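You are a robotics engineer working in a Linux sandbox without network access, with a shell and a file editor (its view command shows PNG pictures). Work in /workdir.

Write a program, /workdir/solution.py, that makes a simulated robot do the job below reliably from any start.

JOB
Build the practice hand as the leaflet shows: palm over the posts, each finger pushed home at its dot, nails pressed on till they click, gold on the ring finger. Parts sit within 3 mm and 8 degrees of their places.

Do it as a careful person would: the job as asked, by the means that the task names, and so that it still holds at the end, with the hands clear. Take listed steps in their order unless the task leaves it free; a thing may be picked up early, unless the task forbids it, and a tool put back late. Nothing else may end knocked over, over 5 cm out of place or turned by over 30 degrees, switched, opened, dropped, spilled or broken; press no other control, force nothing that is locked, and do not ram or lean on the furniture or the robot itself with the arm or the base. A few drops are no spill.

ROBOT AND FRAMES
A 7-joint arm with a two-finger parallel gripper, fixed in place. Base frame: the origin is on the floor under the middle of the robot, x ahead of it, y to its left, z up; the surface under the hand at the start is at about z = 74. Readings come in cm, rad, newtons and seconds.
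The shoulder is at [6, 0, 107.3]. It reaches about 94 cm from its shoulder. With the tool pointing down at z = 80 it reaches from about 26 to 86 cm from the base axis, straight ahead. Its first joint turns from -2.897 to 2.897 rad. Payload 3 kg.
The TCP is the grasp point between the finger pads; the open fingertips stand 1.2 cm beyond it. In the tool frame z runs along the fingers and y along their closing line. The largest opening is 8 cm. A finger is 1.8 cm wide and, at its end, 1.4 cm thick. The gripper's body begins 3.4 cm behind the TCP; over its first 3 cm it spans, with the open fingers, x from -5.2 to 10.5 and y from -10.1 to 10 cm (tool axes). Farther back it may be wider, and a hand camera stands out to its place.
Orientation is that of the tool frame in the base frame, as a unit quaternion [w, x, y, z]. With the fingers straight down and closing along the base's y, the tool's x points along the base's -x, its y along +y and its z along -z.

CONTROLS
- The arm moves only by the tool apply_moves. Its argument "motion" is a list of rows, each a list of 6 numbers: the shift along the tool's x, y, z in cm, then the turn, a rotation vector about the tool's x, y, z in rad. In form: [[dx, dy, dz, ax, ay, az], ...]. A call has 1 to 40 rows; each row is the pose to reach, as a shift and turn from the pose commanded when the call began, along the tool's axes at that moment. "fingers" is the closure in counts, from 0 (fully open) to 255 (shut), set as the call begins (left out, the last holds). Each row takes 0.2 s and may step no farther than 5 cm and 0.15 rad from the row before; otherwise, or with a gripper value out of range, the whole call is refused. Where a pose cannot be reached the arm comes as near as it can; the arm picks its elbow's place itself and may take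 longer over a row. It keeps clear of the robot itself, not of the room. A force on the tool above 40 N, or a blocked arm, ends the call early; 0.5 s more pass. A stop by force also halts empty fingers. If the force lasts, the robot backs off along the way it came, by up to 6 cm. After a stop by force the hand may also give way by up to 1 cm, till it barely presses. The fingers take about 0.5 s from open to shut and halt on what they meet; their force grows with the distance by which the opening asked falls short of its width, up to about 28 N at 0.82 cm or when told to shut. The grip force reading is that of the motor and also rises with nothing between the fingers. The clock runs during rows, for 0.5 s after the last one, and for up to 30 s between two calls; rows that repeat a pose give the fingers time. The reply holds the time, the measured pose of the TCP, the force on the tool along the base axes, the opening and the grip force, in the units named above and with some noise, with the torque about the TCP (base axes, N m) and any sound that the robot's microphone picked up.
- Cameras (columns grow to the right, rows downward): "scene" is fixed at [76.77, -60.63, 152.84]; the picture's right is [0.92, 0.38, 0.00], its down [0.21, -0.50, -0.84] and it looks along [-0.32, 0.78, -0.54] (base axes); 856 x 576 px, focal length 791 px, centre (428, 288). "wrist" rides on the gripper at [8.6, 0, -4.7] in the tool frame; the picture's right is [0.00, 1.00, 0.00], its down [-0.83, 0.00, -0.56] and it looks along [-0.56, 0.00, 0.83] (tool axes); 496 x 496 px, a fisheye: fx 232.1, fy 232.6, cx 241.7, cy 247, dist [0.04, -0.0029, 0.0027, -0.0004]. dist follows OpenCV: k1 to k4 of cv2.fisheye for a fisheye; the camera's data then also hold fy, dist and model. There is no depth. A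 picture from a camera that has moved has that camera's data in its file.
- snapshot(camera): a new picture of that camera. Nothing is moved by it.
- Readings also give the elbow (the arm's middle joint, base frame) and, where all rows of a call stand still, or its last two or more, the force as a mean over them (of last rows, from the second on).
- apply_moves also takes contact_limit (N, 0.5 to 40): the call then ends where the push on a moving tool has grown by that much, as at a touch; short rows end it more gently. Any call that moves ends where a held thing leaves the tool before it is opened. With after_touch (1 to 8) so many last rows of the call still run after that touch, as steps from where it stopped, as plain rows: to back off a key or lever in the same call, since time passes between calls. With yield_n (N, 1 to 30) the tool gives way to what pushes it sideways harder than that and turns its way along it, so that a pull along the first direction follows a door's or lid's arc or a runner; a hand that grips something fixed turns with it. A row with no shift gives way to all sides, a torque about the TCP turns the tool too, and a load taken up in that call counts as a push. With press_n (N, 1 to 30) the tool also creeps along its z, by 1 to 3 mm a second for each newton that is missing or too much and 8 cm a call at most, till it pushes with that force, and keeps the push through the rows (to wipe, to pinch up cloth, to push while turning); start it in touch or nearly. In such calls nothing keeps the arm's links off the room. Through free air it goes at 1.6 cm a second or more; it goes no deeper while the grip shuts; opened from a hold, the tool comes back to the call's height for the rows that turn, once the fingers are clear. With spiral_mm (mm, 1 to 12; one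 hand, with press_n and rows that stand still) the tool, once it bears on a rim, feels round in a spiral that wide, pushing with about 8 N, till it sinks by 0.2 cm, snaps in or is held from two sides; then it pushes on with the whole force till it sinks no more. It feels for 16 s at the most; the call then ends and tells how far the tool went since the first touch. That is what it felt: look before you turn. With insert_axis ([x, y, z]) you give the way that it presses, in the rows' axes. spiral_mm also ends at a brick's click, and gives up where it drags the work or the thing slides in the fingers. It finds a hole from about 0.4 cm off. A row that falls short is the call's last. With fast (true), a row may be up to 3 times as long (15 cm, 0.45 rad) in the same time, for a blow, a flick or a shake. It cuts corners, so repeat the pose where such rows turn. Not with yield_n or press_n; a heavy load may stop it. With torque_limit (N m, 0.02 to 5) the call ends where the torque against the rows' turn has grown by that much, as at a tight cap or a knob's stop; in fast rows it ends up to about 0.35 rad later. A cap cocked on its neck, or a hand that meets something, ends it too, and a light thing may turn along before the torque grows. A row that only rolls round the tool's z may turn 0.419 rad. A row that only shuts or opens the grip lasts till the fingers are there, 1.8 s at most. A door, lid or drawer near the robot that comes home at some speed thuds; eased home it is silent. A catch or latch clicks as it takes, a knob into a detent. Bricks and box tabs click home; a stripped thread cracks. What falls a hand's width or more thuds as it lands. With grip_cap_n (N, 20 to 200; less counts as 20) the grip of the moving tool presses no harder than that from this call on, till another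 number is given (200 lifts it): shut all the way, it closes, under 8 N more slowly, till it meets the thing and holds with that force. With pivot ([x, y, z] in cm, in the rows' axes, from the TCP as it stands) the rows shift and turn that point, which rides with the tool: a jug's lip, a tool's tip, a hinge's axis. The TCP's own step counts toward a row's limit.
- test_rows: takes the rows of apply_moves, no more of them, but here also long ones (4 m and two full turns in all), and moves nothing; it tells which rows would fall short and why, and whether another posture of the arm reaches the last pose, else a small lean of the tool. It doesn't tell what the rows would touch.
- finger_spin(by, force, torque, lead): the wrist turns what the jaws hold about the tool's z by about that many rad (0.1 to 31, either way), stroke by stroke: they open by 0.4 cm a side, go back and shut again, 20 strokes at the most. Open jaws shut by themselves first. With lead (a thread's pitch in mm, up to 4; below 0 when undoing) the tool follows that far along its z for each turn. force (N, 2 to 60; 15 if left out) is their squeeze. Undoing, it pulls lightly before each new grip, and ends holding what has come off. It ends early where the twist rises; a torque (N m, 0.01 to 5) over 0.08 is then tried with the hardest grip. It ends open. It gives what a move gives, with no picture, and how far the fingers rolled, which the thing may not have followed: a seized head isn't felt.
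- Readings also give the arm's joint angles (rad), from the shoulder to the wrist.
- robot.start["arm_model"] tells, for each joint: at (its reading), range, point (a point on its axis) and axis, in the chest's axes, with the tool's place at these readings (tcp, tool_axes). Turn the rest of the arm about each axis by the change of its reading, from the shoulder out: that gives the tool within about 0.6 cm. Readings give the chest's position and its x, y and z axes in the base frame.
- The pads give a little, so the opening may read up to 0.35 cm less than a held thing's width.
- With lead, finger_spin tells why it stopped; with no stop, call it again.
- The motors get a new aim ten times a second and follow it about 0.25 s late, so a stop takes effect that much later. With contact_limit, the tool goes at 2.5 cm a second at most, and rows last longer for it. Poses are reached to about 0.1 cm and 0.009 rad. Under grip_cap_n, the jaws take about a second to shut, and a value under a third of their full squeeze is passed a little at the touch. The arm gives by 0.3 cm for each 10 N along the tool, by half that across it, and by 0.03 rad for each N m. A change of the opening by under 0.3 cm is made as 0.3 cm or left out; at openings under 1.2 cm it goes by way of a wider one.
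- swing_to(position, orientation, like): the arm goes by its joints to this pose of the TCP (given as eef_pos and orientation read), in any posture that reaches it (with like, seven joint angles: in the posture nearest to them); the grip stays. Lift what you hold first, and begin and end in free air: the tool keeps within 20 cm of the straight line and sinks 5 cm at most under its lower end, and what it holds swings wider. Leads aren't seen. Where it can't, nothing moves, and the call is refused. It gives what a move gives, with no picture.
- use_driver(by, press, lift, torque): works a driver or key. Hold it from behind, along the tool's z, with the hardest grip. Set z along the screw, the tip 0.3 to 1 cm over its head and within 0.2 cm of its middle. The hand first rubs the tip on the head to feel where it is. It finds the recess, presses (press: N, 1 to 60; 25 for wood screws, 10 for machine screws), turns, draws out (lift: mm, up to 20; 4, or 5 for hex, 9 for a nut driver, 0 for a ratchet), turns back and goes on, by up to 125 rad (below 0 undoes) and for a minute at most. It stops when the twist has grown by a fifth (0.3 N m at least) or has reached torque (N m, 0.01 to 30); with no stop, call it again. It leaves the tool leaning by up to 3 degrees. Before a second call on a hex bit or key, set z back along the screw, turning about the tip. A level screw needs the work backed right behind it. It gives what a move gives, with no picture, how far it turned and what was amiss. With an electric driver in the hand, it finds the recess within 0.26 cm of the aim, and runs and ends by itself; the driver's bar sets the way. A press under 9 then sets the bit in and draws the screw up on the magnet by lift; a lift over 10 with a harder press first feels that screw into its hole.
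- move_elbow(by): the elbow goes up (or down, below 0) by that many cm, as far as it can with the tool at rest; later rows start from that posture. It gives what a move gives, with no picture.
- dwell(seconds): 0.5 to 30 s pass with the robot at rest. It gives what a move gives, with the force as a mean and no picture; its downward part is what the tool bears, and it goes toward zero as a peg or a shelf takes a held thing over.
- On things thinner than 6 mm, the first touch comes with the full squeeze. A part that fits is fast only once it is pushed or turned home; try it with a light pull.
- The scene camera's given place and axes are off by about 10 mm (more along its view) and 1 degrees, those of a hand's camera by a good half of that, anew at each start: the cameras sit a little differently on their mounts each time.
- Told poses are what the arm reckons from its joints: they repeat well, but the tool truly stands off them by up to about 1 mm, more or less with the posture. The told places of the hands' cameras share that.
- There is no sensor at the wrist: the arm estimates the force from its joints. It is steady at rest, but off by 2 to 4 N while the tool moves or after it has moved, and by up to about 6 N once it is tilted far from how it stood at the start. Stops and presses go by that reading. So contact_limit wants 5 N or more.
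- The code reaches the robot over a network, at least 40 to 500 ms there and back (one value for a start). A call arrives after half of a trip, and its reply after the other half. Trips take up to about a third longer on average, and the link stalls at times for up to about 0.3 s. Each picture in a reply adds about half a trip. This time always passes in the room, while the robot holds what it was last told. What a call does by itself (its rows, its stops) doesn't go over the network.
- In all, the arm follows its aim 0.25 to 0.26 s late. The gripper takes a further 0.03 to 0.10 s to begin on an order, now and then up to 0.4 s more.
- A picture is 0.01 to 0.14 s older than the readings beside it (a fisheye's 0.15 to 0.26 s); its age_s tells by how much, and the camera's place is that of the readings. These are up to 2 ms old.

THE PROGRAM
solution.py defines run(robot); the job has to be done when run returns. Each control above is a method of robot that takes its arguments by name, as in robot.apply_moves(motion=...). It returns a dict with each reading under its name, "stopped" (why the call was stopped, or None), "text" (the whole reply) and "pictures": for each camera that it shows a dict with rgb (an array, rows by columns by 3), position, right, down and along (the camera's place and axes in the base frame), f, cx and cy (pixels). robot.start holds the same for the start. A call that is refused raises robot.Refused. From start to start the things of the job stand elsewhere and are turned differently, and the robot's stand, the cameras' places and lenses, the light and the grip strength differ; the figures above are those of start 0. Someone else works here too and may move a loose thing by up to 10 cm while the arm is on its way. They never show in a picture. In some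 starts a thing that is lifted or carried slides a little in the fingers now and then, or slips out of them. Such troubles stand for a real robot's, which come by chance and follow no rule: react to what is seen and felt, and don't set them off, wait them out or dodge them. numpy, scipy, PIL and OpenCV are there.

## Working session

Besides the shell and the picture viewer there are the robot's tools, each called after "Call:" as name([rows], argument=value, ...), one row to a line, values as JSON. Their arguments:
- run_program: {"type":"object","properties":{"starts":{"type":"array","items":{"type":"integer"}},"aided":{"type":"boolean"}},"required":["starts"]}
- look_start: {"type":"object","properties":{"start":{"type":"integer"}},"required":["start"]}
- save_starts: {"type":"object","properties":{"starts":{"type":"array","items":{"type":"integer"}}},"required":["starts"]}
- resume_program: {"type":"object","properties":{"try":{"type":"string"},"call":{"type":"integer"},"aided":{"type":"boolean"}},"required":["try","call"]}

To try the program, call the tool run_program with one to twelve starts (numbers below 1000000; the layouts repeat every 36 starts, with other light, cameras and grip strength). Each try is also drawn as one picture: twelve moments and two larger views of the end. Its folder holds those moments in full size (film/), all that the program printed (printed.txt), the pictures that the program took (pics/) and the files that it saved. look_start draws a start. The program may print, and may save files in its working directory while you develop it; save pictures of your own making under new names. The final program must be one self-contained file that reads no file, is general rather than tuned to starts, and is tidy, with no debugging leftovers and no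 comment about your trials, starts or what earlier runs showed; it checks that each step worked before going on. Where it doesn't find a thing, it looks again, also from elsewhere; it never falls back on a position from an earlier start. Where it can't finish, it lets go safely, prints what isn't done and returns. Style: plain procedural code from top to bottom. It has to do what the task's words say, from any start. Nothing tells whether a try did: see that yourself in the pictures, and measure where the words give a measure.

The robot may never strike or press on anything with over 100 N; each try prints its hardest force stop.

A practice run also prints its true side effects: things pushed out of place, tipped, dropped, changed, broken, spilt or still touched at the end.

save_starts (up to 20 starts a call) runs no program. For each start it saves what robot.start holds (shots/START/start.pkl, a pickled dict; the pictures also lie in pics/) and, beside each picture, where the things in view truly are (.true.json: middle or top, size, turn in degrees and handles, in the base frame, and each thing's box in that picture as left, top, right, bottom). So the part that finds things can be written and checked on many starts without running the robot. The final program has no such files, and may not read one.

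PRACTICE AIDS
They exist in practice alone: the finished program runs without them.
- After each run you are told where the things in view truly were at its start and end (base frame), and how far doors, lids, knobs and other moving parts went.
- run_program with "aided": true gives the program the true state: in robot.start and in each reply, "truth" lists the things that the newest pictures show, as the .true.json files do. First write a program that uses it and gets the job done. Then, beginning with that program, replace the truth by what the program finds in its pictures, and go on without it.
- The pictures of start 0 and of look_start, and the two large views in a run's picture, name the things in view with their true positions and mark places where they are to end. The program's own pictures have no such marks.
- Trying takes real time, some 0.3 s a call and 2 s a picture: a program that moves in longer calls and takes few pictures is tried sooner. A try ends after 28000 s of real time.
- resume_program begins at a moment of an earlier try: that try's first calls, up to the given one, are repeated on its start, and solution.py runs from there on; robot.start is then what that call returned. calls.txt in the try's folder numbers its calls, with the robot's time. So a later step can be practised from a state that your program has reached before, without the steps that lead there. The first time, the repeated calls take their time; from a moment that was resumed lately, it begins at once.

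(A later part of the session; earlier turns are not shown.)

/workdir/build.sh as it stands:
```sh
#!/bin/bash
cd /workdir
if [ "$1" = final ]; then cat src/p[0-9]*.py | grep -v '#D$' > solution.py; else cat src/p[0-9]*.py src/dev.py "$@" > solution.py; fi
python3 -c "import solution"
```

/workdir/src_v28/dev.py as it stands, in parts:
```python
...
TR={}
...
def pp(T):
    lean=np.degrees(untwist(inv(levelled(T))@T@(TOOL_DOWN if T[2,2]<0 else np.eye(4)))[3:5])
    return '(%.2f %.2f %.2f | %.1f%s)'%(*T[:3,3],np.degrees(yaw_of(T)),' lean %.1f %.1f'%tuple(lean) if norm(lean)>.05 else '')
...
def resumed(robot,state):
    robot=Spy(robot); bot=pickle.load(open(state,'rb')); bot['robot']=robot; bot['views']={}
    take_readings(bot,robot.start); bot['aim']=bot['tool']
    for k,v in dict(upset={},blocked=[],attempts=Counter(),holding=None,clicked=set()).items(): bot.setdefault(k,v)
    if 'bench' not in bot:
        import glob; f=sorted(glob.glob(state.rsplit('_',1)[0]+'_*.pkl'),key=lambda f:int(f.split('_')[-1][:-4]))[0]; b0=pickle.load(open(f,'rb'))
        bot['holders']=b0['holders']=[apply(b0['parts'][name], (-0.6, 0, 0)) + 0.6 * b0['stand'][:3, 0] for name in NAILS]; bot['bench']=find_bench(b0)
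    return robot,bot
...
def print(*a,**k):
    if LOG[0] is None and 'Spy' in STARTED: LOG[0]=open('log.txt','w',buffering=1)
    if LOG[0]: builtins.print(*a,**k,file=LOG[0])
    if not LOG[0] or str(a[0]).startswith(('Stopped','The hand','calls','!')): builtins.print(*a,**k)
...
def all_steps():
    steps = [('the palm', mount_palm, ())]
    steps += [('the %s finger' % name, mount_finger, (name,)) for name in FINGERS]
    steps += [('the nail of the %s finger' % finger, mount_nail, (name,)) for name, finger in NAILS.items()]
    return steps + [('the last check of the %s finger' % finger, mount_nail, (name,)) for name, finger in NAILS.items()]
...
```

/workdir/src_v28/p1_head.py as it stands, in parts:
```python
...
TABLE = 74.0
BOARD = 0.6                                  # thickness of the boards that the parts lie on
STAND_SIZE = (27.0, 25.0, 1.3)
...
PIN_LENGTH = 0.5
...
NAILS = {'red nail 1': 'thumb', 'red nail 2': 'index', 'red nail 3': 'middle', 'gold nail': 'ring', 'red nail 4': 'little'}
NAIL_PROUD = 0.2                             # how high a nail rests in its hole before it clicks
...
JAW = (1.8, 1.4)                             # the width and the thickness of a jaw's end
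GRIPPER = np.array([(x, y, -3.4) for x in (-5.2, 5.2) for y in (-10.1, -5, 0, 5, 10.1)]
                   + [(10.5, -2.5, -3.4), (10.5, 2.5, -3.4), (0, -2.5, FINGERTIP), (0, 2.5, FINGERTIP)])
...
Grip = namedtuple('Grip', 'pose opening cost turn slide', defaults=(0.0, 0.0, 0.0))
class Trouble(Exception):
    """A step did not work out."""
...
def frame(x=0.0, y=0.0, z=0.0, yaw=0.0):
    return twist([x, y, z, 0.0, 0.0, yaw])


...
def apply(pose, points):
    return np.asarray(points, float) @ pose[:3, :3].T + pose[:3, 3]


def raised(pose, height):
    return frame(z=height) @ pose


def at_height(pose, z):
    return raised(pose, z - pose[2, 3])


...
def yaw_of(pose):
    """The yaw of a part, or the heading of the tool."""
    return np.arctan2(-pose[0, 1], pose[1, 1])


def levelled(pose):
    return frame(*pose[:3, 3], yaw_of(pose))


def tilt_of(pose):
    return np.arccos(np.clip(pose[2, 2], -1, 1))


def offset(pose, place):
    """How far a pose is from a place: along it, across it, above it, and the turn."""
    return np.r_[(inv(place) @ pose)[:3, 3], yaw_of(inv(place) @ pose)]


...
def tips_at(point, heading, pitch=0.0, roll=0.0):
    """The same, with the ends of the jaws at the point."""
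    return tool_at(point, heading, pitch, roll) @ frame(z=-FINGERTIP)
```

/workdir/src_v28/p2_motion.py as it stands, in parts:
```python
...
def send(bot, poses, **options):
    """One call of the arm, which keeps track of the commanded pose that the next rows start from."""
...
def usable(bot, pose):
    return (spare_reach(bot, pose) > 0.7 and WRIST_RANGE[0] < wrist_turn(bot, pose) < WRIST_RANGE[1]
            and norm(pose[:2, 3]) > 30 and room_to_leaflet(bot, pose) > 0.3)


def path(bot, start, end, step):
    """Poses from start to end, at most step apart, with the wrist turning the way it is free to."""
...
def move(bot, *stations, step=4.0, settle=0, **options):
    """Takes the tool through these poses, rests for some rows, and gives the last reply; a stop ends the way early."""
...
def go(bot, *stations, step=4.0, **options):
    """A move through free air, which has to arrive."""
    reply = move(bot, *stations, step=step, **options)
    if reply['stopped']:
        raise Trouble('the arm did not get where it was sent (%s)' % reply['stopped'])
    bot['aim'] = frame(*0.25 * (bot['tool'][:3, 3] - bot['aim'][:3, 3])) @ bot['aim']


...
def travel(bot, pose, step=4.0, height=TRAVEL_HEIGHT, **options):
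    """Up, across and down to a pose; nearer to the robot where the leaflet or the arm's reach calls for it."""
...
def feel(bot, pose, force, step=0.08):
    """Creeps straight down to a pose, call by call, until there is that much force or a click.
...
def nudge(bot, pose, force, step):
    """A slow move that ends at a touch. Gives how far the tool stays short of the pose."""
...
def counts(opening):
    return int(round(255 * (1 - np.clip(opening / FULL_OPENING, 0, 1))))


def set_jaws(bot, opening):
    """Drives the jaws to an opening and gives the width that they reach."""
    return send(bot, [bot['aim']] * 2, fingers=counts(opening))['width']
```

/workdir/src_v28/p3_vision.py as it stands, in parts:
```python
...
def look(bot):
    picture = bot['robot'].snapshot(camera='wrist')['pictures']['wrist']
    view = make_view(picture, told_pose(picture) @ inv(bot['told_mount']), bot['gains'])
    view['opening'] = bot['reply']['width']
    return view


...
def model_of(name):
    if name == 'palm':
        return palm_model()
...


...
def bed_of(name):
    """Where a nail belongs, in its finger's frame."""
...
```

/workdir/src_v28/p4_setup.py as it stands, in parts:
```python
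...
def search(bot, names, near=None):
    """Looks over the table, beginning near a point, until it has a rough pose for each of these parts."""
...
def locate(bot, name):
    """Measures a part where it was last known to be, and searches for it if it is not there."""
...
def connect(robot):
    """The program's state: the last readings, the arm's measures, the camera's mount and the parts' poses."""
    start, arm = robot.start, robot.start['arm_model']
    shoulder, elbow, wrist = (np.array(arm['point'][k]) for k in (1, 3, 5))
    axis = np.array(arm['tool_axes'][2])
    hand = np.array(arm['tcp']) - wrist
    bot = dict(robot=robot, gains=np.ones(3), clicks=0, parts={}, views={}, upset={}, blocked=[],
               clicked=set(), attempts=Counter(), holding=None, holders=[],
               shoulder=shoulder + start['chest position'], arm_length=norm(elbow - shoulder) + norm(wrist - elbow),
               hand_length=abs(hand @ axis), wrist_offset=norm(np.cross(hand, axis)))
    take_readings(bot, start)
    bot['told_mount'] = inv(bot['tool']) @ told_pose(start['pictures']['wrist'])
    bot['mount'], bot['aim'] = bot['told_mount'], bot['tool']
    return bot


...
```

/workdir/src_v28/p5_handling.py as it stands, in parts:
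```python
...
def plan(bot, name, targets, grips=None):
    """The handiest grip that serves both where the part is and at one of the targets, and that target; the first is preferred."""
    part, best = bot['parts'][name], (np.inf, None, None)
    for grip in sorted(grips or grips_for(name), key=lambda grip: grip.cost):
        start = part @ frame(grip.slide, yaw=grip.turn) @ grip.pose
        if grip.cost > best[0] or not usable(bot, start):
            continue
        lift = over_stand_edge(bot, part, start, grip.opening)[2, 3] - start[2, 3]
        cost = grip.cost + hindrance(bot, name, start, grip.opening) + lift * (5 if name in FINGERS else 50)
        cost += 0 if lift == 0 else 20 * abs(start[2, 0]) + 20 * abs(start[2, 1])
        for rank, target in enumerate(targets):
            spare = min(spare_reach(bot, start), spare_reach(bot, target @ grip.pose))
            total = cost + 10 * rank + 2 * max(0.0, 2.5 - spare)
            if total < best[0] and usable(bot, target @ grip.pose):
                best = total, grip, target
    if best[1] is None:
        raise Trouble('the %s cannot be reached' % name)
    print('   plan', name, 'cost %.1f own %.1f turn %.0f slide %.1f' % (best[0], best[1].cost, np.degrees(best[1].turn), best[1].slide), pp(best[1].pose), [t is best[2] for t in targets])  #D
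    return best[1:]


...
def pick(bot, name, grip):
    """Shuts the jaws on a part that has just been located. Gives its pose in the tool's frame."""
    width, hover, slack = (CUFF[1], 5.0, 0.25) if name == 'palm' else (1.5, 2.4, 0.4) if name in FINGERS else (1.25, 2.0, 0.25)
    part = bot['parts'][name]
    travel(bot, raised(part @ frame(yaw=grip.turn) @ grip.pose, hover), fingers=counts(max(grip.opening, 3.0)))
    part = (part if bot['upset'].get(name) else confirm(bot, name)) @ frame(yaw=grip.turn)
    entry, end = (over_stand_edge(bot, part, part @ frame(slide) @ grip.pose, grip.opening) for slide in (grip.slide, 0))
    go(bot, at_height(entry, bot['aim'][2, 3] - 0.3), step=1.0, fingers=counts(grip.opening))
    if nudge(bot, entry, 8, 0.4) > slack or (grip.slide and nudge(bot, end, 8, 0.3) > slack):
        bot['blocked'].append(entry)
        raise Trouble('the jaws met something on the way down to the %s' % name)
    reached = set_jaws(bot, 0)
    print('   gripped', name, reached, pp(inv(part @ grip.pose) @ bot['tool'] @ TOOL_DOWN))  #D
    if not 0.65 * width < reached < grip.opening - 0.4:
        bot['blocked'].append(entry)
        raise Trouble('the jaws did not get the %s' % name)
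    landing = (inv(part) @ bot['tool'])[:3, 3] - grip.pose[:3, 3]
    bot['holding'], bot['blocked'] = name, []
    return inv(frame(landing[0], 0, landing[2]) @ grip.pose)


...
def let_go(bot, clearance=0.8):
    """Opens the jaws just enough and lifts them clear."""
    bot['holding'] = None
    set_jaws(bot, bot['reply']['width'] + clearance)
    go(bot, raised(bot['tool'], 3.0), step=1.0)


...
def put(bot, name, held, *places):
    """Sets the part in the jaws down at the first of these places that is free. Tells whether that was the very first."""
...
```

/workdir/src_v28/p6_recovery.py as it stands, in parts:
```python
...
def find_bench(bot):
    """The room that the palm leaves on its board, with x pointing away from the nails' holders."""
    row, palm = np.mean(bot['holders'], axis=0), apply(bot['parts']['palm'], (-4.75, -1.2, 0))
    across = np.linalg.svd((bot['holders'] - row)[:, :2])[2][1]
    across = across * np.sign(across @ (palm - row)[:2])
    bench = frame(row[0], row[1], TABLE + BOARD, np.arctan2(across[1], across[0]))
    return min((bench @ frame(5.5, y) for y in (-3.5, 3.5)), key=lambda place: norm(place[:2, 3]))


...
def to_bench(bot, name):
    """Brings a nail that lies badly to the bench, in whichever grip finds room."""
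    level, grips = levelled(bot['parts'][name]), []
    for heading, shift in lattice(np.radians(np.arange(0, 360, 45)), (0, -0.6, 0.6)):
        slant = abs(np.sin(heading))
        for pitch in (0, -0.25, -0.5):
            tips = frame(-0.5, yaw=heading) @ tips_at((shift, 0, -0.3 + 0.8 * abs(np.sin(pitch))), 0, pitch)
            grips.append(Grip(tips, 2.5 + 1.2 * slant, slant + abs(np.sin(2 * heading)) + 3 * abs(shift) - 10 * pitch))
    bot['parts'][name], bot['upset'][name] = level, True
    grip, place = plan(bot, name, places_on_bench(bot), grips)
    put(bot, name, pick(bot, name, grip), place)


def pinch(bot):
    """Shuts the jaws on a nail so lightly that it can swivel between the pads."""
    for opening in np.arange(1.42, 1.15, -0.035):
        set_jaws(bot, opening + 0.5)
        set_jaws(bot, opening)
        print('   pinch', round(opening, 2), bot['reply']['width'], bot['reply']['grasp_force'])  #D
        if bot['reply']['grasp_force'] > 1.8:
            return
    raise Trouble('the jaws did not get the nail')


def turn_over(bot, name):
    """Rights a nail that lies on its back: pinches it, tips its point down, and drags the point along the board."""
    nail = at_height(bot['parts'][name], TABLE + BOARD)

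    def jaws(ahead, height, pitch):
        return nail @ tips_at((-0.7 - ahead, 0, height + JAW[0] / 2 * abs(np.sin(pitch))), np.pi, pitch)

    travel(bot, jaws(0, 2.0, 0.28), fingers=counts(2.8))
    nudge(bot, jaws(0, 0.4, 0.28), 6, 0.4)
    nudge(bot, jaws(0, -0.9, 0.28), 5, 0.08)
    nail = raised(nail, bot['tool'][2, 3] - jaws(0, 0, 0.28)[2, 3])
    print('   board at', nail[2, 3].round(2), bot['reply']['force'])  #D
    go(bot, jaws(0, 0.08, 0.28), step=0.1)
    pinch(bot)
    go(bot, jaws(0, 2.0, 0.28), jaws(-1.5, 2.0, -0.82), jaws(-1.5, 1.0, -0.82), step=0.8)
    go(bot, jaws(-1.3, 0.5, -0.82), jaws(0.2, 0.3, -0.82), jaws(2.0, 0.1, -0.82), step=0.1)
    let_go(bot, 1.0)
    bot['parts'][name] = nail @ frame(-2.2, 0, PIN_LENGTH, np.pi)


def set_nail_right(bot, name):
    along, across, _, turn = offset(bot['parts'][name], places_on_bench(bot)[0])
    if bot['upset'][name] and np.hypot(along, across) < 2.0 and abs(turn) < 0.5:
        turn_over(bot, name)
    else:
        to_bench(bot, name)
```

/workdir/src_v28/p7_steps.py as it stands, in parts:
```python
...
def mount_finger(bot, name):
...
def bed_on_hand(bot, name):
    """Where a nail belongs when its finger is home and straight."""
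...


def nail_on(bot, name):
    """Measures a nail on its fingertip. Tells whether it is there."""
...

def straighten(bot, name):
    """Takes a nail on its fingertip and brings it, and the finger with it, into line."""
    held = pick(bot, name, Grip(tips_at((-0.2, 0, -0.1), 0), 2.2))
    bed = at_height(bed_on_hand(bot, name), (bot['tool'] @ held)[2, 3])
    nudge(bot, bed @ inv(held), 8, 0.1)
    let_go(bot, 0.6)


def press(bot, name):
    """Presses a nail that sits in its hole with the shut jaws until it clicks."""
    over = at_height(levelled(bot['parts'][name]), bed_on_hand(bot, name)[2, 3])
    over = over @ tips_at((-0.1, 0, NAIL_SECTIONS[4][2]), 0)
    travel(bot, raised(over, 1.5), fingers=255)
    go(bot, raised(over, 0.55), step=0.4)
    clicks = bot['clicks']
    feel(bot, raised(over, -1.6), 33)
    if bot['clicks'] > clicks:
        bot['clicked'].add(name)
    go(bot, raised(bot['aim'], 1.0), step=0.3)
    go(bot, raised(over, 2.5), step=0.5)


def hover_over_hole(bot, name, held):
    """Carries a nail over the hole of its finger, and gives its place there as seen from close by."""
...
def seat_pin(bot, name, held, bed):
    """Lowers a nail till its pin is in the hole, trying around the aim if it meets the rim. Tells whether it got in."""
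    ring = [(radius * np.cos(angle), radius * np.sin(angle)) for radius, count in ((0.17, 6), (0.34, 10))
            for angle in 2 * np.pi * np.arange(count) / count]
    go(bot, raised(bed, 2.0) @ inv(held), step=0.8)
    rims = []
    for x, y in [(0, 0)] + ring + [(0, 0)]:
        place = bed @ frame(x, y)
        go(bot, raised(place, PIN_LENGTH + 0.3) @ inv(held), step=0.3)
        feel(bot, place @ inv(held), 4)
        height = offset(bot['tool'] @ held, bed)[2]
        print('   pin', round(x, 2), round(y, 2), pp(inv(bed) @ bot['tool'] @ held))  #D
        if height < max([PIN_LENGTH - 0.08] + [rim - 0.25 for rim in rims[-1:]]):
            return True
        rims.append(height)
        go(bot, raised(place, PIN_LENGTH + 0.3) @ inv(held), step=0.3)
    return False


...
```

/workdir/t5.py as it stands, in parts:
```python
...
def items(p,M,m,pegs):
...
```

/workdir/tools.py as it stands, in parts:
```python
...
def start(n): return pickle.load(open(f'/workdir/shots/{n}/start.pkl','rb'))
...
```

Call:
resume_program(try="029_start36", call=398, aided=true)

```text
start 36: the program ran to its end; ended at 839 s after 30 calls; force stops 0; side effects: none; picture: runs/030_start36/film.png
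truly, at the start (base frame, cm): practice stand middle [35.7, 43.9, 76.2], turned -52.0 degrees; practice palm middle [51.4, 21.8, 75.9], turned 162.0 degrees; practice ring finger middle [11.5, 71.2, 75.4], turned -40.0 degrees; practice thumb middle [14.9, 68.1, 75.4], turned -47.0 degrees; practice middle finger middle [17.9, 65.3, 75.4], turned -43.0 degrees; practice little finger middle [21.0, 62.5, 75.4], turned -38.0 degrees; practice index finger middle [24.4, 59.4, 75.4], turned -45.0 degrees; practice nail middle [56.8, 10.0, 76.0], turned -32.0 degrees; practice nail middle [58.7, 13.1, 76.0], turned -32.0 degrees; practice nail middle [60.6, 16.1, 76.0], turned -32.0 degrees; practice nail middle [62.6, 19.2, 76.0], turned -32.0 degrees; practice nail middle [64.5, 22.2, 76.0], turned -32.0 degrees; finger board middle [17.9, 65.3, 74.3], turned -43.0 degrees
truly, at the end (base frame, cm): practice stand middle [35.7, 43.9, 76.2], turned -52.0 degrees; practice palm middle [38.5, 45.9, 76.7], turned -52.0 degrees; practice ring finger middle [29.0, 42.2, 76.1], turned -59.0 degrees; practice thumb middle [39.9, 38.9, 76.1], turned 8.0 degrees; practice middle finger middle [30.5, 39.2, 76.1], turned -44.0 degrees; practice little finger middle [28.8, 45.6, 76.1], turned -75.0 degrees; practice index finger middle [33.5, 37.8, 76.1], turned -30.0 degrees; practice nail middle [40.2, 36.6, 76.6], turned 7.0 degrees; practice nail middle [52.6, 17.4, 74.9], turned 62.0 degrees; practice nail middle [60.6, 16.1, 76.0], turned -32.0 degrees; practice nail middle [62.5, 19.1, 76.0], turned -32.0 degrees; practice nail middle [64.5, 22.2, 76.0], turned -32.0 degrees; palm board middle [54.8, 20.3, 75.0], turned -32.0 degrees
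! above [54.21 16.41 77.97] w 2.82 gf 0.1 F [-1.7, 0.5, 1.3] board [54.8, 20.3, 75.0] -32.0 [([54.0, 16.7, 75.0], 174)]
! down [54.18 16.45 76.06] w 2.82 gf 0.2 F [-0.8, 1.2, 1.5] board [54.8, 20.3, 75.0] -32.0 [([54.0, 16.7, 75.0], 174)]
! pinched [54.18 16.45 76.06] w 1.38 gf 2.9 F [-0.9, 1.3, 1.6] board [54.8, 20.3, 75.0] -32.0 [([54.0, 16.6, 75.0], 174)]
! up [54.16 16.47 78.  ] w 1.38 gf 2.1 F [-1.5, 1.5, -0.5] board [54.8, 20.3, 75.0] -32.0 [([54.0, 16.6, 77.0], 174)]
! tipped [54.51 16.32 77.1 ] w 1.38 gf 1.6 F [0.1, 1.5, 2.9] board [54.8, 20.3, 75.0] -32.0 [([55.2, 16.0, 76.4], 111)]
! -1.3 0.50 [54.26 16.39 76.6 ] w 1.38 gf 1.7 F [1.8, 0.6, 4.1] board [54.8, 20.3, 75.0] -32.0 [([55.0, 16.0, 76.0], 108)]
! -0.6 0.40 [53.66 16.78 76.47] w 1.38 gf 2.1 F [1.5, 2.0, 1.3] board [54.8, 20.3, 75.0] -32.0 [([54.5, 16.4, 76.0], 93)]
! 0.2 0.30 [53.06 17.15 76.41] w 1.38 gf 2.2 F [1.3, -0.4, 1.2] board [54.8, 20.3, 75.0] -32.0 [([54.0, 16.7, 75.9], 84)]
! 0.8 0.23 [52.47 17.44 76.29] w 1.39 gf 2.9 F [1.1, 0.6, 0.5] board [54.8, 20.3, 75.0] -32.0 [([53.5, 16.9, 75.9], 73)]
! 1.4 0.17 [52.02 17.77 76.21] w 1.39 gf 2.4 F [1.6, 0.5, 2.0] board [54.8, 20.3, 75.0] -32.0 [([53.1, 17.3, 75.9], 68)]
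! 2.0 0.10 [51.45 18.03 76.15] w 1.39 gf 2.6 F [1.6, 0.2, 1.2] board [54.8, 20.3, 75.0] -32.0 [([52.5, 17.5, 75.8], 63)]
! end [51.45 18.05 79.14] w 2.4 gf 0.0 F [1.9, 0.8, 0.2] board [54.8, 20.3, 75.0] -32.0 []
```

```bash
cd /workdir && for d in 013_start27 013_start29 015_start37 015_start47 015_start65 029_start24 029_start56 029_start36 029_start61; do cat runs/$d/log.txt runs/$d/printed.txt 2>/dev/null | python3 -c "
import sys,re
out=[];p=None;last=None
for l in sys.stdin:
    m=re.match(r'posts .*?\((\S+) (\S+) \S+ \| (\S+?)\)',l)
    if m: p=[float(x) for x in m.groups()]
    if l.startswith('====='): last=None if last is None else out.append(last)
    m=re.match(r'   (?:hand|inspected palm) .*?\((\S+) (\S+) \S+ \| (\S+?)[ )]',l)
    if m and p: last='%.1f'%(float(m.group(3))-p[2]); xy=(round(float(m.group(1))-p[0],2),round(float(m.group(2))-p[1],2))
print('$d',' '.join(out),last,xy)
"; done; grep -h "^posts" runs/029*/log.txt
```

```text
013_start27 38.0 37.8 38.0 38.1 38.3 38.2 38.1 38.3 38.4 38.3 38.2 (3.46, -1.11)
013_start29 0.0 0.0 0.0 -0.1 0.0 -0.3 -0.3 0.0 0.3 0.2 (0.0, 0.09)
015_start37 -0.1 -0.2 -0.3 -0.4 0.0 0.1 0.1 0.3 0.5 0.4 -0.4 -0.2 -0.4 -0.1 -0.2 -0.4 (0.22, 0.01)
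015_start47 0.0 0.1 0.5 0.7 0.6 0.4 0.0 0.0 0.1 0.5 0.2 0.3 0.3 0.3 0.4 0.3 (0.17, -0.14)
015_start65 -0.4 -0.5 -0.2 -0.2 0.3 0.9 0.9 0.6 0.7 0.7 -0.3 0.1 0.1 0.1 0.4 0.2 (0.15, -0.02)
029_start24 -0.1 0.2 0.5 0.1 0.2 0.0 0.0 -0.4 -0.3 -0.4 -0.6 -0.5 -0.5 -0.5 -0.5 -0.6 (0.07, 0.08)
029_start56 0.0 0.1 0.4 0.4 1.0 0.6 0.7 0.6 0.5 0.5 0.7 0.3 0.4 0.4 0.4 0.7 (0.03, 0.09)
029_start36 0.2 0.3 0.2 0.3 0.3 0.2 0.3 -2.0 -2.0 -2.1 -1.9 -2.3 -2.2 -2.1 -2.2 -2.2 (0.13, 0.1)
029_start61 0.1 0.0 -0.2 -0.3 -0.1 -0.3 -0.3 0.0 0.1 0.0 -0.3 -0.3 0.1 0.2 0.1 0.1 (0.12, 0.15)
posts 0.64 0.8 (46.95 48.26 75.30 | 46.3) err (0.07 -0.08 0.00 | 0.3)
posts 0.81 0.88 (41.43 49.68 75.30 | 37.9) err (-0.03 -0.13 -0.00 | -0.1)
posts 0.41 0.8 (39.66 58.22 75.30 | 41.9) err (0.04 0.01 0.00 | -0.1)
posts 0.7 0.74 (60.29 51.19 75.30 | 38.9) err (0.01 -0.03 0.00 | 0.9)
```

```bash
cd /workdir && cat > sub.py <<'EOF'
def sub(f,a,b):
    f='/workdir/src/'+f; s=open(f).read(); assert s.count(a)==1,(f,a,s.count(a)); open(f,'w').write(s.replace(a,b))
def subdef(f,name,new):
    import re
    f='/workdir/src/'+f; s=open(f).read(); a=s.index('def %s('%name); m=re.search(r'\n\n\n(?=\S)|\Z',s[a:]); b=a+m.start()
    open(f,'w').write(s[:a]+new.strip('\n')+(s[b:] if s[b:].strip() else '\n\n\n' if not f.endswith('p7_steps.py') else '\n'))
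EOF
python3 - <<'EOF'
import sys; sys.path.insert(0,'/workdir')
from sub import *
f='p6_recovery.py'
subdef(f,'pinch','''
def pinch(bot):
    """Shuts the jaws on a nail so lightly that it can swivel between the pads."""
    opening = 1.385
    for _ in range(8):
        set_jaws(bot, opening + 0.5)
        set_jaws(bot, opening)
        print('   pinch', round(opening, 2), bot['reply']['width'], bot['reply']['grasp_force'])  #D
        if 1.8 < bot['reply']['grasp_force'] < 11:
            return
        opening += 0.03 if bot['reply']['grasp_force'] > 1.8 else -0.032
    raise Trouble('the jaws did not get the nail')
''')
subdef(f,'turn_over','''
def turn_over(bot, name):
    """Rights a nail that lies on its back: pinches it, tips its point down, and trails the point along the board till it lies."""
    nail = at_height(bot['parts'][name], TABLE + BOARD)

    def jaws(ahead, height, pitch):
        return nail @ tips_at((-0.7 - ahead, 0, height + JAW[0] / 2 * abs(np.sin(pitch))), np.pi, pitch)

    bot['blocked'].append(jaws(0, 0, 0))
    travel(bot, jaws(0, 2.0, 0.28), fingers=counts(2.8))
    if nudge(bot, jaws(0, 0.07, 0.28), 6, 0.2) > 0.2:
        raise Trouble('the jaws met something on the way down to the %s' % name)
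    pinch(bot)
    bot['blocked'] = []
    go(bot, jaws(0, 2.0, 0.28), jaws(-1.5, 2.0, -0.82), jaws(-1.5, 1.0, -0.82), step=0.8)
    go(bot, jaws(-1.3, 0.55, -0.82), jaws(0.2, 0.4, -0.82), jaws(1.6, 0.3, -0.82), step=0.1)
    go(bot, *[jaws(3.2 + 2 * pitch, 0.25, pitch) for pitch in np.linspace(-0.75, 0, 16)], settle=2)
    let_go(bot, 1.0)
    bot['parts'][name] = nail @ frame(-3.4, 0, PIN_LENGTH, np.pi)
''')
sub(f,"bench @ frame(5.5, y)","bench @ frame(7.0, y)")
sub(f,"    if bot['upset'][name] and np.hypot","    if bot['upset'][name] and not bot['blocked'] and np.hypot")
sub(f,'''    level, grips = levelled(bot['parts'][name]), []
''','''    model, grips = model_of(name), []
    level = levelled(bot['parts'][name] @ frame(*model['centre'])) @ inv(frame(*model['centre']))
    lowest = apply(bot['parts'][name], model['patches'][0]['points'])[:, 2].min()
''')
sub(f,"bot['upset'][name] = level, True","bot['upset'][name] = at_height(level, min(level[2, 3], lowest + 0.35)), True")
f='p5_handling.py'
sub(f,"        if grip.cost > best[0] or not usable(bot, start):","        if grip.cost > best[0] or not usable(bot, start) or apply(start, GRIPPER[:-2])[:, 2].min() < TABLE + STAND_SIZE[2]:")
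sub(f,'''    if not 0.65 * width < reached < grip.opening - 0.4:
        bot['blocked'].append(entry)
        raise Trouble('the jaws did not get the %s' % name)
    landing = (inv(part) @ bot['tool'])[:3, 3] - grip.pose[:3, 3]
''','''    if not 0.65 * width < reached < grip.opening - 0.4 or bot['tool'][2, 3] > end[2, 3] + slack + 0.15:
        bot['blocked'].append(entry)
        raise Trouble('the jaws did not get the %s' % name)
    landing = (inv(part) @ bot['tool'])[:3, 3] - grip.pose[:3, 3]
''')
sub(f,"    go(bot, raised(bot['tool'], 3.0), step=1.0)","    move(bot, raised(bot['tool'], 3.0), step=1.0)")
f='p7_steps.py'
subdef(f,'straighten','''
def twist_on_finger(bot, name):
    """By how much a nail is turned on its finger, which may itself be swung a little on its peg."""
    _, across, _, turn = offset(bot['parts'][name], bed_on_hand(bot, name))
    return turn - across / bed_of(NAILS[name])[0, 3]


def straighten(bot, name, clicked):
    """Takes a nail on its fingertip and brings it, and the finger with it, into line. A clicked nail no longer turns."""
    turn = twist_on_finger(bot, name)
    held = pick(bot, name, Grip(tips_at((-0.2, 0, -0.1), 0), 2.2 + abs(turn), turn=0.0 if clicked else -turn))
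    bed = at_height(bed_on_hand(bot, name), (bot['tool'] @ held)[2, 3])
    nudge(bot, bed @ frame(yaw=turn if clicked else 0.0) @ inv(held), 8, 0.1)
    let_go(bot, 0.6)
''')
sub(f,'''    clicks = bot['clicks']
    feel(bot, raised(over, -1.6), 33)
    if bot['clicks'] > clicks:
        bot['clicked'].add(name)
''','''    feel(bot, raised(over, -1.6), 33)
''')
sub(f,"max([PIN_LENGTH - 0.08] + [rim - 0.25 for rim in rims[-1:]]):","(max(rims) - 0.25 if rims else PIN_LENGTH - 0.08):")
subdef(f,'mount_nail','''
def fasten_nail(bot, name):
    """Straightens or presses a nail that sits in its hole. Tells whether neither is needed any more."""
    along, across, above, _ = offset(bot['parts'][name], bed_on_hand(bot, name))
    attempts, clicked = bot['attempts'], bot['clicks'] > bot['clicks_before'][name]
    crooked = along < -0.17 or abs(across) > 0.15 or (abs(twist_on_finger(bot, name)) > 0.06 and not clicked)
    if crooked and attempts['straighten', name, clicked] < 3:
        attempts['straighten', name, clicked] += 1
        straighten(bot, name, clicked)
    elif clicked or (attempts['press', name] >= 2 and above < NAIL_PROUD):
        return True
    else:
        attempts['press', name] += 1
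        press(bot, name)
    return False


def mount_nail(bot, name):
    if name in bot['parts'] and norm(offset(bot['parts'][name], bed_on_hand(bot, name))[:2]) < 1.0 and nail_on(bot, name):
        return fasten_nail(bot, name)
    if not mount_finger(bot, NAILS[name]):
        return False
    tilt = tilt_of(locate(bot, name))
    if bot['upset'][name] or tilt > (0.1 if bot['blocked'] else 0.45):
        set_nail_right(bot, name)
        return False
    grip, _ = plan(bot, name, [bed_on_hand(bot, name)])
    held = pick(bot, name, grip)
    if bot['reply']['width'] > 1.38 + abs(grip.turn):
        bot['blocked'].append(bot['tool'])
        raise Trouble('the jaws hold more than the %s' % name)
    bot['clicks_before'][name] = bot['clicks']
    go(bot, raised(bot['aim'], PIN_LENGTH + 0.3), step=0.3)
    bed = hover_over_hole(bot, name, held)
    if not seat_pin(bot, name, held, bed):
        put(bot, name, held, at_height(frame(*bot['bench'][:3, 3], yaw_of(bed)), TABLE + BOARD + PIN_LENGTH))
        raise Trouble('the pin of the %s does not find its hole' % name)
    bot['parts'][name] = at_height(bed_on_hand(bot, name), (bot['tool'] @ held)[2, 3])
    across = offset(bot['parts'][name], bed)[1]
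    go(bot, frame(*across * bed[:3, 1]) @ bot['tool'], step=0.1)
    let_go(bot, 0.6)
    return False
''')
sub('p4_setup.py',"clicked=set(), attempts","clicks_before=Counter(), attempts")
sub('dev.py',"clicked=set()","clicks_before=Counter()")
EOF
cat > src/exp16.py <<'EOF'
def run(robot):
    robot,bot=resumed(robot,'/workdir/runs/029_start36/state_295.pkl')
    name='red nail 2'; bot['parts'][name]=frame(54.57,16.27,74.9,np.radians(-29.9))
    def show(note):
        TR.clear(); r=bot['reply']; look(bot)
        b=TR.get('palm board',{})
        print('!',note,np.round(r['eef_pos'],2),'w',r['width'],'gf',r['grasp_force'],'F',r['force'],'board',b.get('centre'),b.get('yaw'),[(t['centre'],t['tilt']) for k,t in TR.items() if k.startswith('nail') and t['centre'][2]<75.9])
    old=let_go
    def new(bot,c): show('before release'); old(bot,c)
    globals()['let_go']=new
    for k in range(4):
        turn_over(bot,name); locate(bot,name); show('after'); print('!',pp(bot['parts'][name]),bot['upset'][name])
        if k==3: break
        grip,place=plan(bot,name,[frame(54.57,16.27,75.1,np.radians(-29.9))]); put(bot,name,pick(bot,name,grip),place); locate(bot,name)
EOF
./build.sh src/exp16.py; tail -5 src/p6_recovery.py | cat -A | tail -4
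```

```text
    else:$
        to_bench(bot, name)$
$
$
```

Call:
resume_program(try="029_start36", call=398, aided=true)

```text
start 36: the program crashed; ended at 870 s after 27 calls; force stops 0; side effects: hand index nail is still touched; picture: runs/031_start36/film.png
truly, at the start (base frame, cm): practice stand middle [35.7, 43.9, 76.2], turned -52.0 degrees; practice palm middle [51.4, 21.8, 75.9], turned 162.0 degrees; practice ring finger middle [11.5, 71.2, 75.4], turned -40.0 degrees; practice thumb middle [14.9, 68.1, 75.4], turned -47.0 degrees; practice middle finger middle [17.9, 65.3, 75.4], turned -43.0 degrees; practice little finger middle [21.0, 62.5, 75.4], turned -38.0 degrees; practice index finger middle [24.4, 59.4, 75.4], turned -45.0 degrees; practice nail middle [56.8, 10.0, 76.0], turned -32.0 degrees; practice nail middle [58.7, 13.1, 76.0], turned -32.0 degrees; practice nail middle [60.6, 16.1, 76.0], turned -32.0 degrees; practice nail middle [62.6, 19.2, 76.0], turned -32.0 degrees; practice nail middle [64.5, 22.2, 76.0], turned -32.0 degrees; finger board middle [17.9, 65.3, 74.3], turned -43.0 degrees
truly, at the end (base frame, cm): practice stand middle [35.7, 43.9, 76.2], turned -52.0 degrees; practice palm middle [38.5, 45.9, 76.7], turned -52.0 degrees; practice thumb middle [39.9, 38.9, 76.1], turned 8.0 degrees; practice nail middle [40.2, 36.6, 76.6], turned 7.0 degrees; practice nail middle [54.3, 16.6, 75.1], turned -121.0 degrees; practice nail middle [60.4, 16.1, 76.0], turned -32.0 degrees; practice nail middle [62.4, 19.2, 76.0], turned -32.0 degrees; practice nail middle [64.3, 22.2, 76.0], turned -32.0 degrees; palm board middle [54.6, 20.4, 75.0], turned -32.0 degrees
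! before release [51.21 18.27 76.38] w 1.28 gf 37.7 F [-3.5, 1.6, 10.3] board [54.6, 20.4, 75.0] -32.0 [([52.1, 17.8, 75.5], 40)]
! after [57.77 17.4  81.72] w 8.01 gf 0.1 F [-1.6, 1.2, 0.8] board [54.6, 20.4, 75.0] -32.0 [([52.5, 17.6, 74.9], 14)]
! (51.98 17.80 75.10 | 146.6 lean 0.3 -14.0) False
Traceback (most recent call last):
  File "solution.py", line 1578, in run
    grip,place=plan(bot,name,[frame(54.57,16.27,75.1,np.radians(-29.9))]); put(bot,name,pick(bot,name,grip),place); locate(bot,name)
                                                                           ~~~^^^^^^^^^^^^^^^^^^^^^^^^^^^^^^^^^^^^
  File "solution.py", line 1077, in put
    if set_down(bot, name, held, place):
       ~~~~~~~~^^^^^^^^^^^^^^^^^^^^^^^^
  File "solution.py", line 1069, in set_down
    let_go(bot)
    ~~~~~~^^^^^
TypeError: run.<locals>.new() missing 1 required positional argument: 'c'
```

```bash
cd /workdir && head -12 runs/031_start36/log.txt | cut -c1-200; grep -h "pinch" runs/02[789]*/log.txt | awk '{print $2,$3,$4}' | sort | uniq -c | awk '{printf "%s %s %s | ",$2,$3,$4}'; grep -n "pinch\|counts" src/exp11.py src/exp12.py | cut -c1-220
```

```text
   pinch 1.39 1.43 0.1
   pinch 1.35 1.38 2.1
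! before release [51.21 18.27 76.38] w 1.28 gf 37.7 F [-3.5, 1.6, 10.3] board [54.6, 20.4, 75.0] -32.0 [([52.1, 17.8, 75.5], 40)]
   inspect red nail 2 [0.88 0.91] (51.89 17.89 75.10 | 145.4)
   loose fit 0.99 (51.97 17.78 75.17 | 148.0 lean 2.6 -16.2)
   pin shows -0.0
   inspected red nail 2  (51.98 17.80 75.10 | 146.6 lean 0.3 -14.0) err (-0.05 0.13 0.40 | 0.6 lean 0.3 -14.0)
! after [57.77 17.4  81.72] w 8.01 gf 0.1 F [-1.6, 1.2, 0.8] board [54.6, 20.4, 75.0] -32.0 [([52.5, 17.6, 74.9], 14)]
! (51.98 17.80 75.10 | 146.6 lean 0.3 -14.0) False
   plan red nail 2 cost 0.0 own 0.0 turn 0 slide 0.0 (-0.20 0.00 1.03 | -0.0) [True]
   confirm red nail 2 0.85 (0.03 -0.03 -0.00 | -0.1)
   gripped red nail 2 1.21 (-0.02 -0.01 0.04 | 0.0)
1.18 1.12 0.0 | 1.18 1.12 0.1 | 1.18 1.19 0.1 | 1.21 1.19 0.0 | 1.21 1.22 0.0 | 1.21 1.22 0.1 | 1.25 1.22 0.0 | 1.25 1.22 0.1 | 1.25 1.29 0.1 | 1.28 1.29 0.0 | 1.28 1.33 0.0 | 1.28 1.33 0.1 | 1.32 1.29 0.0 | 1.32 1.33 0.0 | 1.32 1.33 0.1 | 1.32 1.38 3.6 | 1.35 1.24 35.9 | 1.35 1.3 8.4 | 1.35 1.32 7.7 | 1.35 1.33 0.0 | 1.35 1.33 0.1 | 1.35 1.33 8.4 | 1.35 1.38 1.8 | 1.35 1.38 1.9 | 1.35 1.38 2.2 | 1.35 1.38 2.7 | 1.35 1.38 2.8 | 1.35 1.39 0.1 | 1.35 1.39 2.4 | 1.35 1.39 2.6 | 1.35 1.39 2.7 | 1.35 1.39 2.8 | 1.38 1.33 0.0 | 1.38 1.33 0.1 | 1.38 1.39 0.1 | 1.38 1.39 1.4 | 1.38 1.39 1.6 | 1.38 1.39 1.8 | 1.38 1.41 0.5 | 1.38 1.42 0.1 | 1.38 1.42 0.4 | 1.38 1.42 0.6 | 1.38 1.42 0.8 | 1.38 1.43 0.0 | 1.38 1.43 0.1 | 1.38 1.43 0.3 | 1.42 1.38 0.5 | 1.42 1.39 0.1 | 1.42 1.39 0.5 | 1.42 1.39 0.7 | 1.42 1.39 1.0 | 1.42 1.39 1.3 | 1.42 1.39 1.5 | 1.42 1.43 0.0 | 1.42 1.43 0.1 | 1.42 1.43 0.4 | 1.42 1.44 0.1 | 1.42 1.45 0.1 | src/exp11.py:17:        travel(bot,raised(g,2),fingers=counts(2.8)); nudge(bot,g,6,.3); set_jaws(bot,opening); set_jaws(bot,opening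)
src/exp12.py:10:        travel(bot,raised(F@g,3),fingers=counts(2.6)); go(bot,F@g,step=.5); set_jaws(bot,0)
```

```bash
cd /workdir && python3 - <<'EOF'
import sys; sys.path.insert(0,'/workdir')
from sub import *
f='p6_recovery.py'
sub(f,'''    go(bot, jaws(-1.3, 0.55, -0.82), jaws(0.2, 0.4, -0.82), jaws(1.6, 0.3, -0.82), step=0.1)
    go(bot, *[jaws(3.2 + 2 * pitch, 0.25, pitch) for pitch in np.linspace(-0.75, 0, 16)], settle=2)
    let_go(bot, 1.0)
    bot['parts'][name] = nail @ frame(-3.4, 0, PIN_LENGTH, np.pi)
''','''    for ahead, height, pitch in [(-1.3, 0.55, -0.82), (-0.5, 0.45, -0.82), (0.2, 0.4, -0.82), (0.9, 0.35, -0.82), (1.6, 0.3, -0.82),
                                 (2.0, 0.3, -0.62), (2.4, 0.3, -0.41), (2.8, 0.3, -0.2), (3.2, 0.3, 0.0)]:
        go(bot, jaws(ahead, height, pitch), step=0.12)
        print('   trail', ahead, bot['reply']['width'], bot['reply']['grasp_force'], bot['reply']['force'])  #D
        if bot['reply']['grasp_force'] > 15:
            break
    let_go(bot, 1.0)
    bot['parts'][name] = nail @ frame(-0.5 - ahead, 0, PIN_LENGTH, np.pi)
''')
sub(f,'''trails the point along the board till it lies."""
''','''trails the point along the board till it lies.

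    A pinch that tightens on the way would drag the board along, and ends the attempt.
    """
''')
EOF
sed -i 's/def new(bot,c): show/def new(bot,c=.8): show/' src/exp16.py; ./build.sh src/exp16.py
```

```text
(no output)
```

Call:
resume_program(try="029_start36", call=398, aided=true)

```text
start 36: the program crashed; ended at 897 s after 44 calls; force stops 0; side effects: hand index nail is still touched; picture: runs/032_start36/film.png
truly, at the start (base frame, cm): practice stand middle [35.7, 43.9, 76.2], turned -52.0 degrees; practice palm middle [51.4, 21.8, 75.9], turned 162.0 degrees; practice ring finger middle [11.5, 71.2, 75.4], turned -40.0 degrees; practice thumb middle [14.9, 68.1, 75.4], turned -47.0 degrees; practice middle finger middle [17.9, 65.3, 75.4], turned -43.0 degrees; practice little finger middle [21.0, 62.5, 75.4], turned -38.0 degrees; practice index finger middle [24.4, 59.4, 75.4], turned -45.0 degrees; practice nail middle [56.8, 10.0, 76.0], turned -32.0 degrees; practice nail middle [58.7, 13.1, 76.0], turned -32.0 degrees; practice nail middle [60.6, 16.1, 76.0], turned -32.0 degrees; practice nail middle [62.6, 19.2, 76.0], turned -32.0 degrees; practice nail middle [64.5, 22.2, 76.0], turned -32.0 degrees; finger board middle [17.9, 65.3, 74.3], turned -43.0 degrees
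truly, at the end (base frame, cm): practice stand middle [35.7, 43.9, 76.2], turned -52.0 degrees; practice palm middle [38.5, 45.9, 76.7], turned -52.0 degrees; practice ring finger middle [29.0, 42.2, 76.1], turned -59.0 degrees; practice middle finger middle [30.5, 39.2, 76.1], turned -44.0 degrees; practice nail middle [52.5, 17.5, 75.7], turned 61.0 degrees; practice nail middle [60.4, 16.2, 76.0], turned -32.0 degrees; practice nail middle [62.4, 19.2, 76.0], turned -32.0 degrees; practice nail middle [64.3, 22.2, 76.0], turned -32.0 degrees; palm board middle [54.6, 20.5, 75.0], turned -32.0 degrees
! before release [53.65 16.73 76.57] w 1.24 gf 36.3 F [1.7, 0.5, 4.5] board [54.6, 20.4, 75.0] -32.0 []
! after [60.72 15.42 81.81] w 8.01 gf 0.1 F [-1.7, 1.0, 0.4] board [54.6, 20.4, 75.0] -32.0 [([55.5, 15.6, 75.0], 174)]
! (55.96 15.08 74.91 | -39.5) True
! before release [54.36 16.34 75.89] w 1.21 gf 40.9 F [-1.5, 1.5, 3.5] board [54.6, 20.4, 75.0] -32.0 [([54.0, 16.6, 75.0], 174)]
Traceback (most recent call last):
  File "solution.py", line 1583, in run
    turn_over(bot,name); locate(bot,name); show('after'); print('!',pp(bot['parts'][name]),bot['upset'][name])
    ~~~~~~~~~^^^^^^^^^^
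  File "solution.py", line 1187, in turn_over
    go(bot, jaws(ahead, height, pitch), step=0.12)
    ~~^^^^^^^^^^^^^^^^^^^^^^^^^^^^^^^^^^^^^^^^^^^^
  File "solution.py", line 221, in go
    raise Trouble('the arm did not get where it was sent (%s)' % reply['stopped'])
<run_path>.Trouble: the arm did not get where it was sent (stopped in row 3: the held thing left the tool; the commanded pose is now the measured one)
```

```bash
cd /workdir && grep "pinch\|trail" runs/032_start36/log.txt | cut -c1-80
```

```text
   pinch 1.39 1.43 0.1
   pinch 1.35 1.38 2.2
   trail -1.3 1.39 2.2 [1.8, 0.3, 4.1]
   trail -0.5 1.24 36.3 [1.7, 0.5, 4.5]
   pinch 1.39 1.41 0.7
   pinch 1.35 1.38 2.7
   trail -1.3 1.38 2.9 [1.8, 0.3, 5.3]
   trail -0.5 1.38 3.3 [1.9, -0.8, 5.6]
   trail 0.2 1.38 3.1 [1.9, -0.3, 2.2]
   trail 0.9 1.38 2.9 [2.3, 0.3, 1.4]
   trail 1.6 1.38 3.0 [1.8, 0.2, 2.3]
```

```bash
cd /workdir && python3 - <<'EOF'
import sys; sys.path.insert(0,'/workdir')
from sub import *
f='p6_recovery.py'
sub(f,"        go(bot, jaws(ahead, height, pitch), step=0.12)","        move(bot, jaws(ahead, height, pitch), step=0.12)")
EOF
cat > src/exp16.py <<'EOF'
def run(robot):
    robot,bot=resumed(robot,'/workdir/runs/029_start36/state_295.pkl')
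    name='red nail 2'; bot['parts'][name]=frame(54.57,16.27,74.9,np.radians(-29.9))
    def show(note):
        TR.clear(); r=bot['reply']; look(bot)
        b=TR.get('palm board',{})
        print('!',note,np.round(r['eef_pos'],2),'w',r['width'],'gf',r['grasp_force'],'F',r['force'],'board',b.get('centre'),b.get('yaw'),[(t['centre'],t['tilt']) for k,t in TR.items() if k.startswith('nail') and t['centre'][2]<75.9])
    old=let_go
    def new(bot,c=.8): show('before release'); old(bot,c)
    C=[0]
    def mypinch(bot):
        if C[0]==0:
            for c in (210,210.5,211,211.4,211.6,211,211,211):
                set_jaws(bot,1.9); r=send(bot,[bot['aim']]*2,fingers=c); a=(r['width'],r['grasp_force']); r=send(bot,[bot['aim']]*3); print('! c',c,a,r['width'],r['grasp_force'])
        set_jaws(bot,1.9); r=send(bot,[bot['aim']]*2,fingers=211); print('! pinch',r['width'],r['grasp_force']); C[0]+=1
    globals().update(let_go=new,pinch=mypinch)
    for k in range(4):
        turn_over(bot,name); locate(bot,name); show('after'); print('!',pp(bot['parts'][name]),bot['upset'][name])
        if k==3: break
        grip,place=plan(bot,name,[frame(54.57,16.27,75.1,np.radians(-29.9))]); put(bot,name,pick(bot,name,grip),place); locate(bot,name)
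EOF
./build.sh src/exp16.py
```

```text
(no output)
```

Call:
resume_program(try="029_start36", call=398, aided=true)

```text
start 36: the program crashed; ended at 1003 s after 103 calls; force stops 0; side effects: hand stand is still touched; picture: runs/033_start36/film.png
truly, at the start (base frame, cm): practice stand middle [35.7, 43.9, 76.2], turned -52.0 degrees; practice palm middle [51.4, 21.8, 75.9], turned 162.0 degrees; practice ring finger middle [11.5, 71.2, 75.4], turned -40.0 degrees; practice thumb middle [14.9, 68.1, 75.4], turned -47.0 degrees; practice middle finger middle [17.9, 65.3, 75.4], turned -43.0 degrees; practice little finger middle [21.0, 62.5, 75.4], turned -38.0 degrees; practice index finger middle [24.4, 59.4, 75.4], turned -45.0 degrees; practice nail middle [56.8, 10.0, 76.0], turned -32.0 degrees; practice nail middle [58.7, 13.1, 76.0], turned -32.0 degrees; practice nail middle [60.6, 16.1, 76.0], turned -32.0 degrees; practice nail middle [62.6, 19.2, 76.0], turned -32.0 degrees; practice nail middle [64.5, 22.2, 76.0], turned -32.0 degrees; finger board middle [17.9, 65.3, 74.3], turned -43.0 degrees
truly, at the end (base frame, cm): practice stand middle [35.7, 43.9, 76.2], turned -52.0 degrees; practice palm middle [38.5, 45.9, 76.6], turned -52.0 degrees; practice ring finger middle [29.0, 42.1, 76.1], turned -59.0 degrees; practice thumb middle [39.9, 38.9, 76.1], turned 9.0 degrees; practice middle finger middle [30.5, 39.2, 76.1], turned -44.0 degrees; practice little finger middle [28.8, 45.6, 76.1], turned -75.0 degrees; practice index finger middle [33.5, 37.8, 76.1], turned -30.0 degrees; practice nail middle [40.2, 36.6, 76.5], turned 7.0 degrees; practice nail middle [53.8, 16.6, 75.0], turned -121.0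 degrees; practice nail middle [60.6, 16.1, 76.0], turned -32.0 degrees; practice nail middle [62.6, 19.1, 76.0], turned -32.0 degrees; practice nail middle [64.5, 22.2, 76.0], turned -32.0 degrees; palm board middle [54.8, 20.3, 75.0], turned -32.0 degrees
! c 210 (1.43, 0.1) 1.43 0.1
! c 210.5 (1.43, 0.0) 1.43 0.0
! c 211 (1.43, 0.0) 1.43 0.1
! c 211.4 (1.38, 1.8) 1.38 1.8
! c 211.6 (1.39, 1.2) 1.39 1.0
! c 211 (1.41, 0.5) 1.41 0.4
! c 211 (1.41, 0.2) 1.41 0.3
! c 211 (1.43, 0.6) 1.43 0.4
! pinch 1.43 0.2
! before release [51.14 18.22 76.1 ] w 1.43 gf 0.2 F [-1.2, 1.1, 1.8] board [54.8, 20.3, 75.0] -32.0 [([54.0, 16.5, 75.0], 174)]
! after [57.53 17.57 81.75] w 7.99 gf 0.1 F [0.0, 1.7, 0.8] board [54.8, 20.3, 75.0] -32.0 [([54.0, 16.5, 75.0], 174)]
! (54.52 16.06 74.94 | -36.5) True
! before release [54.4  16.36 75.96] w 1.21 gf 41.0 F [-2.2, 0.1, 5.0] board [54.8, 20.3, 75.0] -32.0 [([54.0, 16.7, 75.0], 174)]
! pinch 1.41 0.6
! before release [51.16 18.21 76.15] w 1.39 gf 0.1 F [-0.6, 1.4, 0.4] board [54.8, 20.3, 75.0] -32.0 [([54.5, 15.9, 75.0], 27)]
! after [57.54 17.6  81.84] w 8.01 gf 0.2 F [-1.3, 1.5, 0.7] board [54.8, 20.3, 75.0] -32.0 [([54.5, 15.9, 75.0], 27)]
! (55.11 15.78 75.10 | 1.4 lean 0.7 -14.0) False
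! before release [54.42 16.37 76.16] w 1.1 gf 41.0 F [-1.1, 0.9, 3.3] board [54.8, 20.3, 75.0] -32.0 [([54.1, 16.7, 75.1], 25)]
! pinch 1.43 0.0
Traceback (most recent call last):
  File "solution.py", line 1589, in run
    turn_over(bot,name); locate(bot,name); show('after'); print('!',pp(bot['parts'][name]),bot['upset'][name])
    ~~~~~~~~~^^^^^^^^^^
  File "solution.py", line 1184, in turn_over
    go(bot, jaws(0, 2.0, 0.28), jaws(-1.5, 2.0, -0.82), jaws(-1.5, 1.0, -0.82), step=0.8)
    ~~^^^^^^^^^^^^^^^^^^^^^^^^^^^^^^^^^^^^^^^^^^^^^^^^^^^^^^^^^^^^^^^^^^^^^^^^^^^^^^^^^^^
  File "solution.py", line 221, in go
    raise Trouble('the arm did not get where it was sent (%s)' % reply['stopped'])
<run_path>.Trouble: the arm did not get where it was sent (stopped in row 14: the arm was blocked; the commanded pose is now the measured one)
```

```bash
cd /workdir && grep "trail" runs/033_start36/log.txt | awk '{printf "%s/%s/%s ", $2,$3,$4} $2==3.2{print ""}'
```

```text
-1.3/1.43/0.1 -0.5/1.43/0.0 0.2/1.43/0.1 0.9/1.43/0.1 1.6/1.43/0.1 2.0/1.43/0.0 2.4/1.43/0.0 2.8/1.43/0.0 3.2/1.43/0.2 
-1.3/1.41/0.7 -0.5/1.41/0.0 0.2/1.41/0.7 0.9/1.41/0.2 1.6/1.39/0.2 2.0/1.39/0.0 2.4/1.39/0.0 2.8/1.39/0.1 3.2/1.39/0.1 
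```

```bash
cd /workdir && tail -9 runs/033_start36/log.txt | cut -c1-200; ls runs/033_start36/film | tail -4
```

```text
      #91 {'contact_limit': 5} [54.42, 16.37, 76.16] F [-1.1, 0.9, 3.3] w 1.1 row 3: changed by as much as was asked;  
   set down red nail 2 (-0.02 0.01 0.00 | 0.1 lean -0.2 -0.2)
! before release [54.42 16.37 76.16] w 1.1 gf 41.0 F [-1.1, 0.9, 3.3] board [54.8, 20.3, 75.0] -32.0 [([54.1, 16.7, 75.1], 25)]
   inspect red nail 2 [0.87 0.85] (54.44 16.53 75.10 | -25.2)
   loose fit 0.93 (54.51 16.50 75.05 | -27.5 lean -21.7 -11.6)
   pin shows -0.0
   inspected red nail 2  (54.48 16.57 75.10 | -22.1 lean -1.3 -14.0) err (0.02 0.07 0.60 | 5.9 lean -1.3 -14.0)
! pinch 1.43 0.0
      #103 {} [53.68, 17.07, 78.08] F [1.3, 0.6, 2.7] w 1.43 row 14: the arm was blocked; the command 
08_987s.png
09_987s.png
10_1003s.png
11_1003s.png
```

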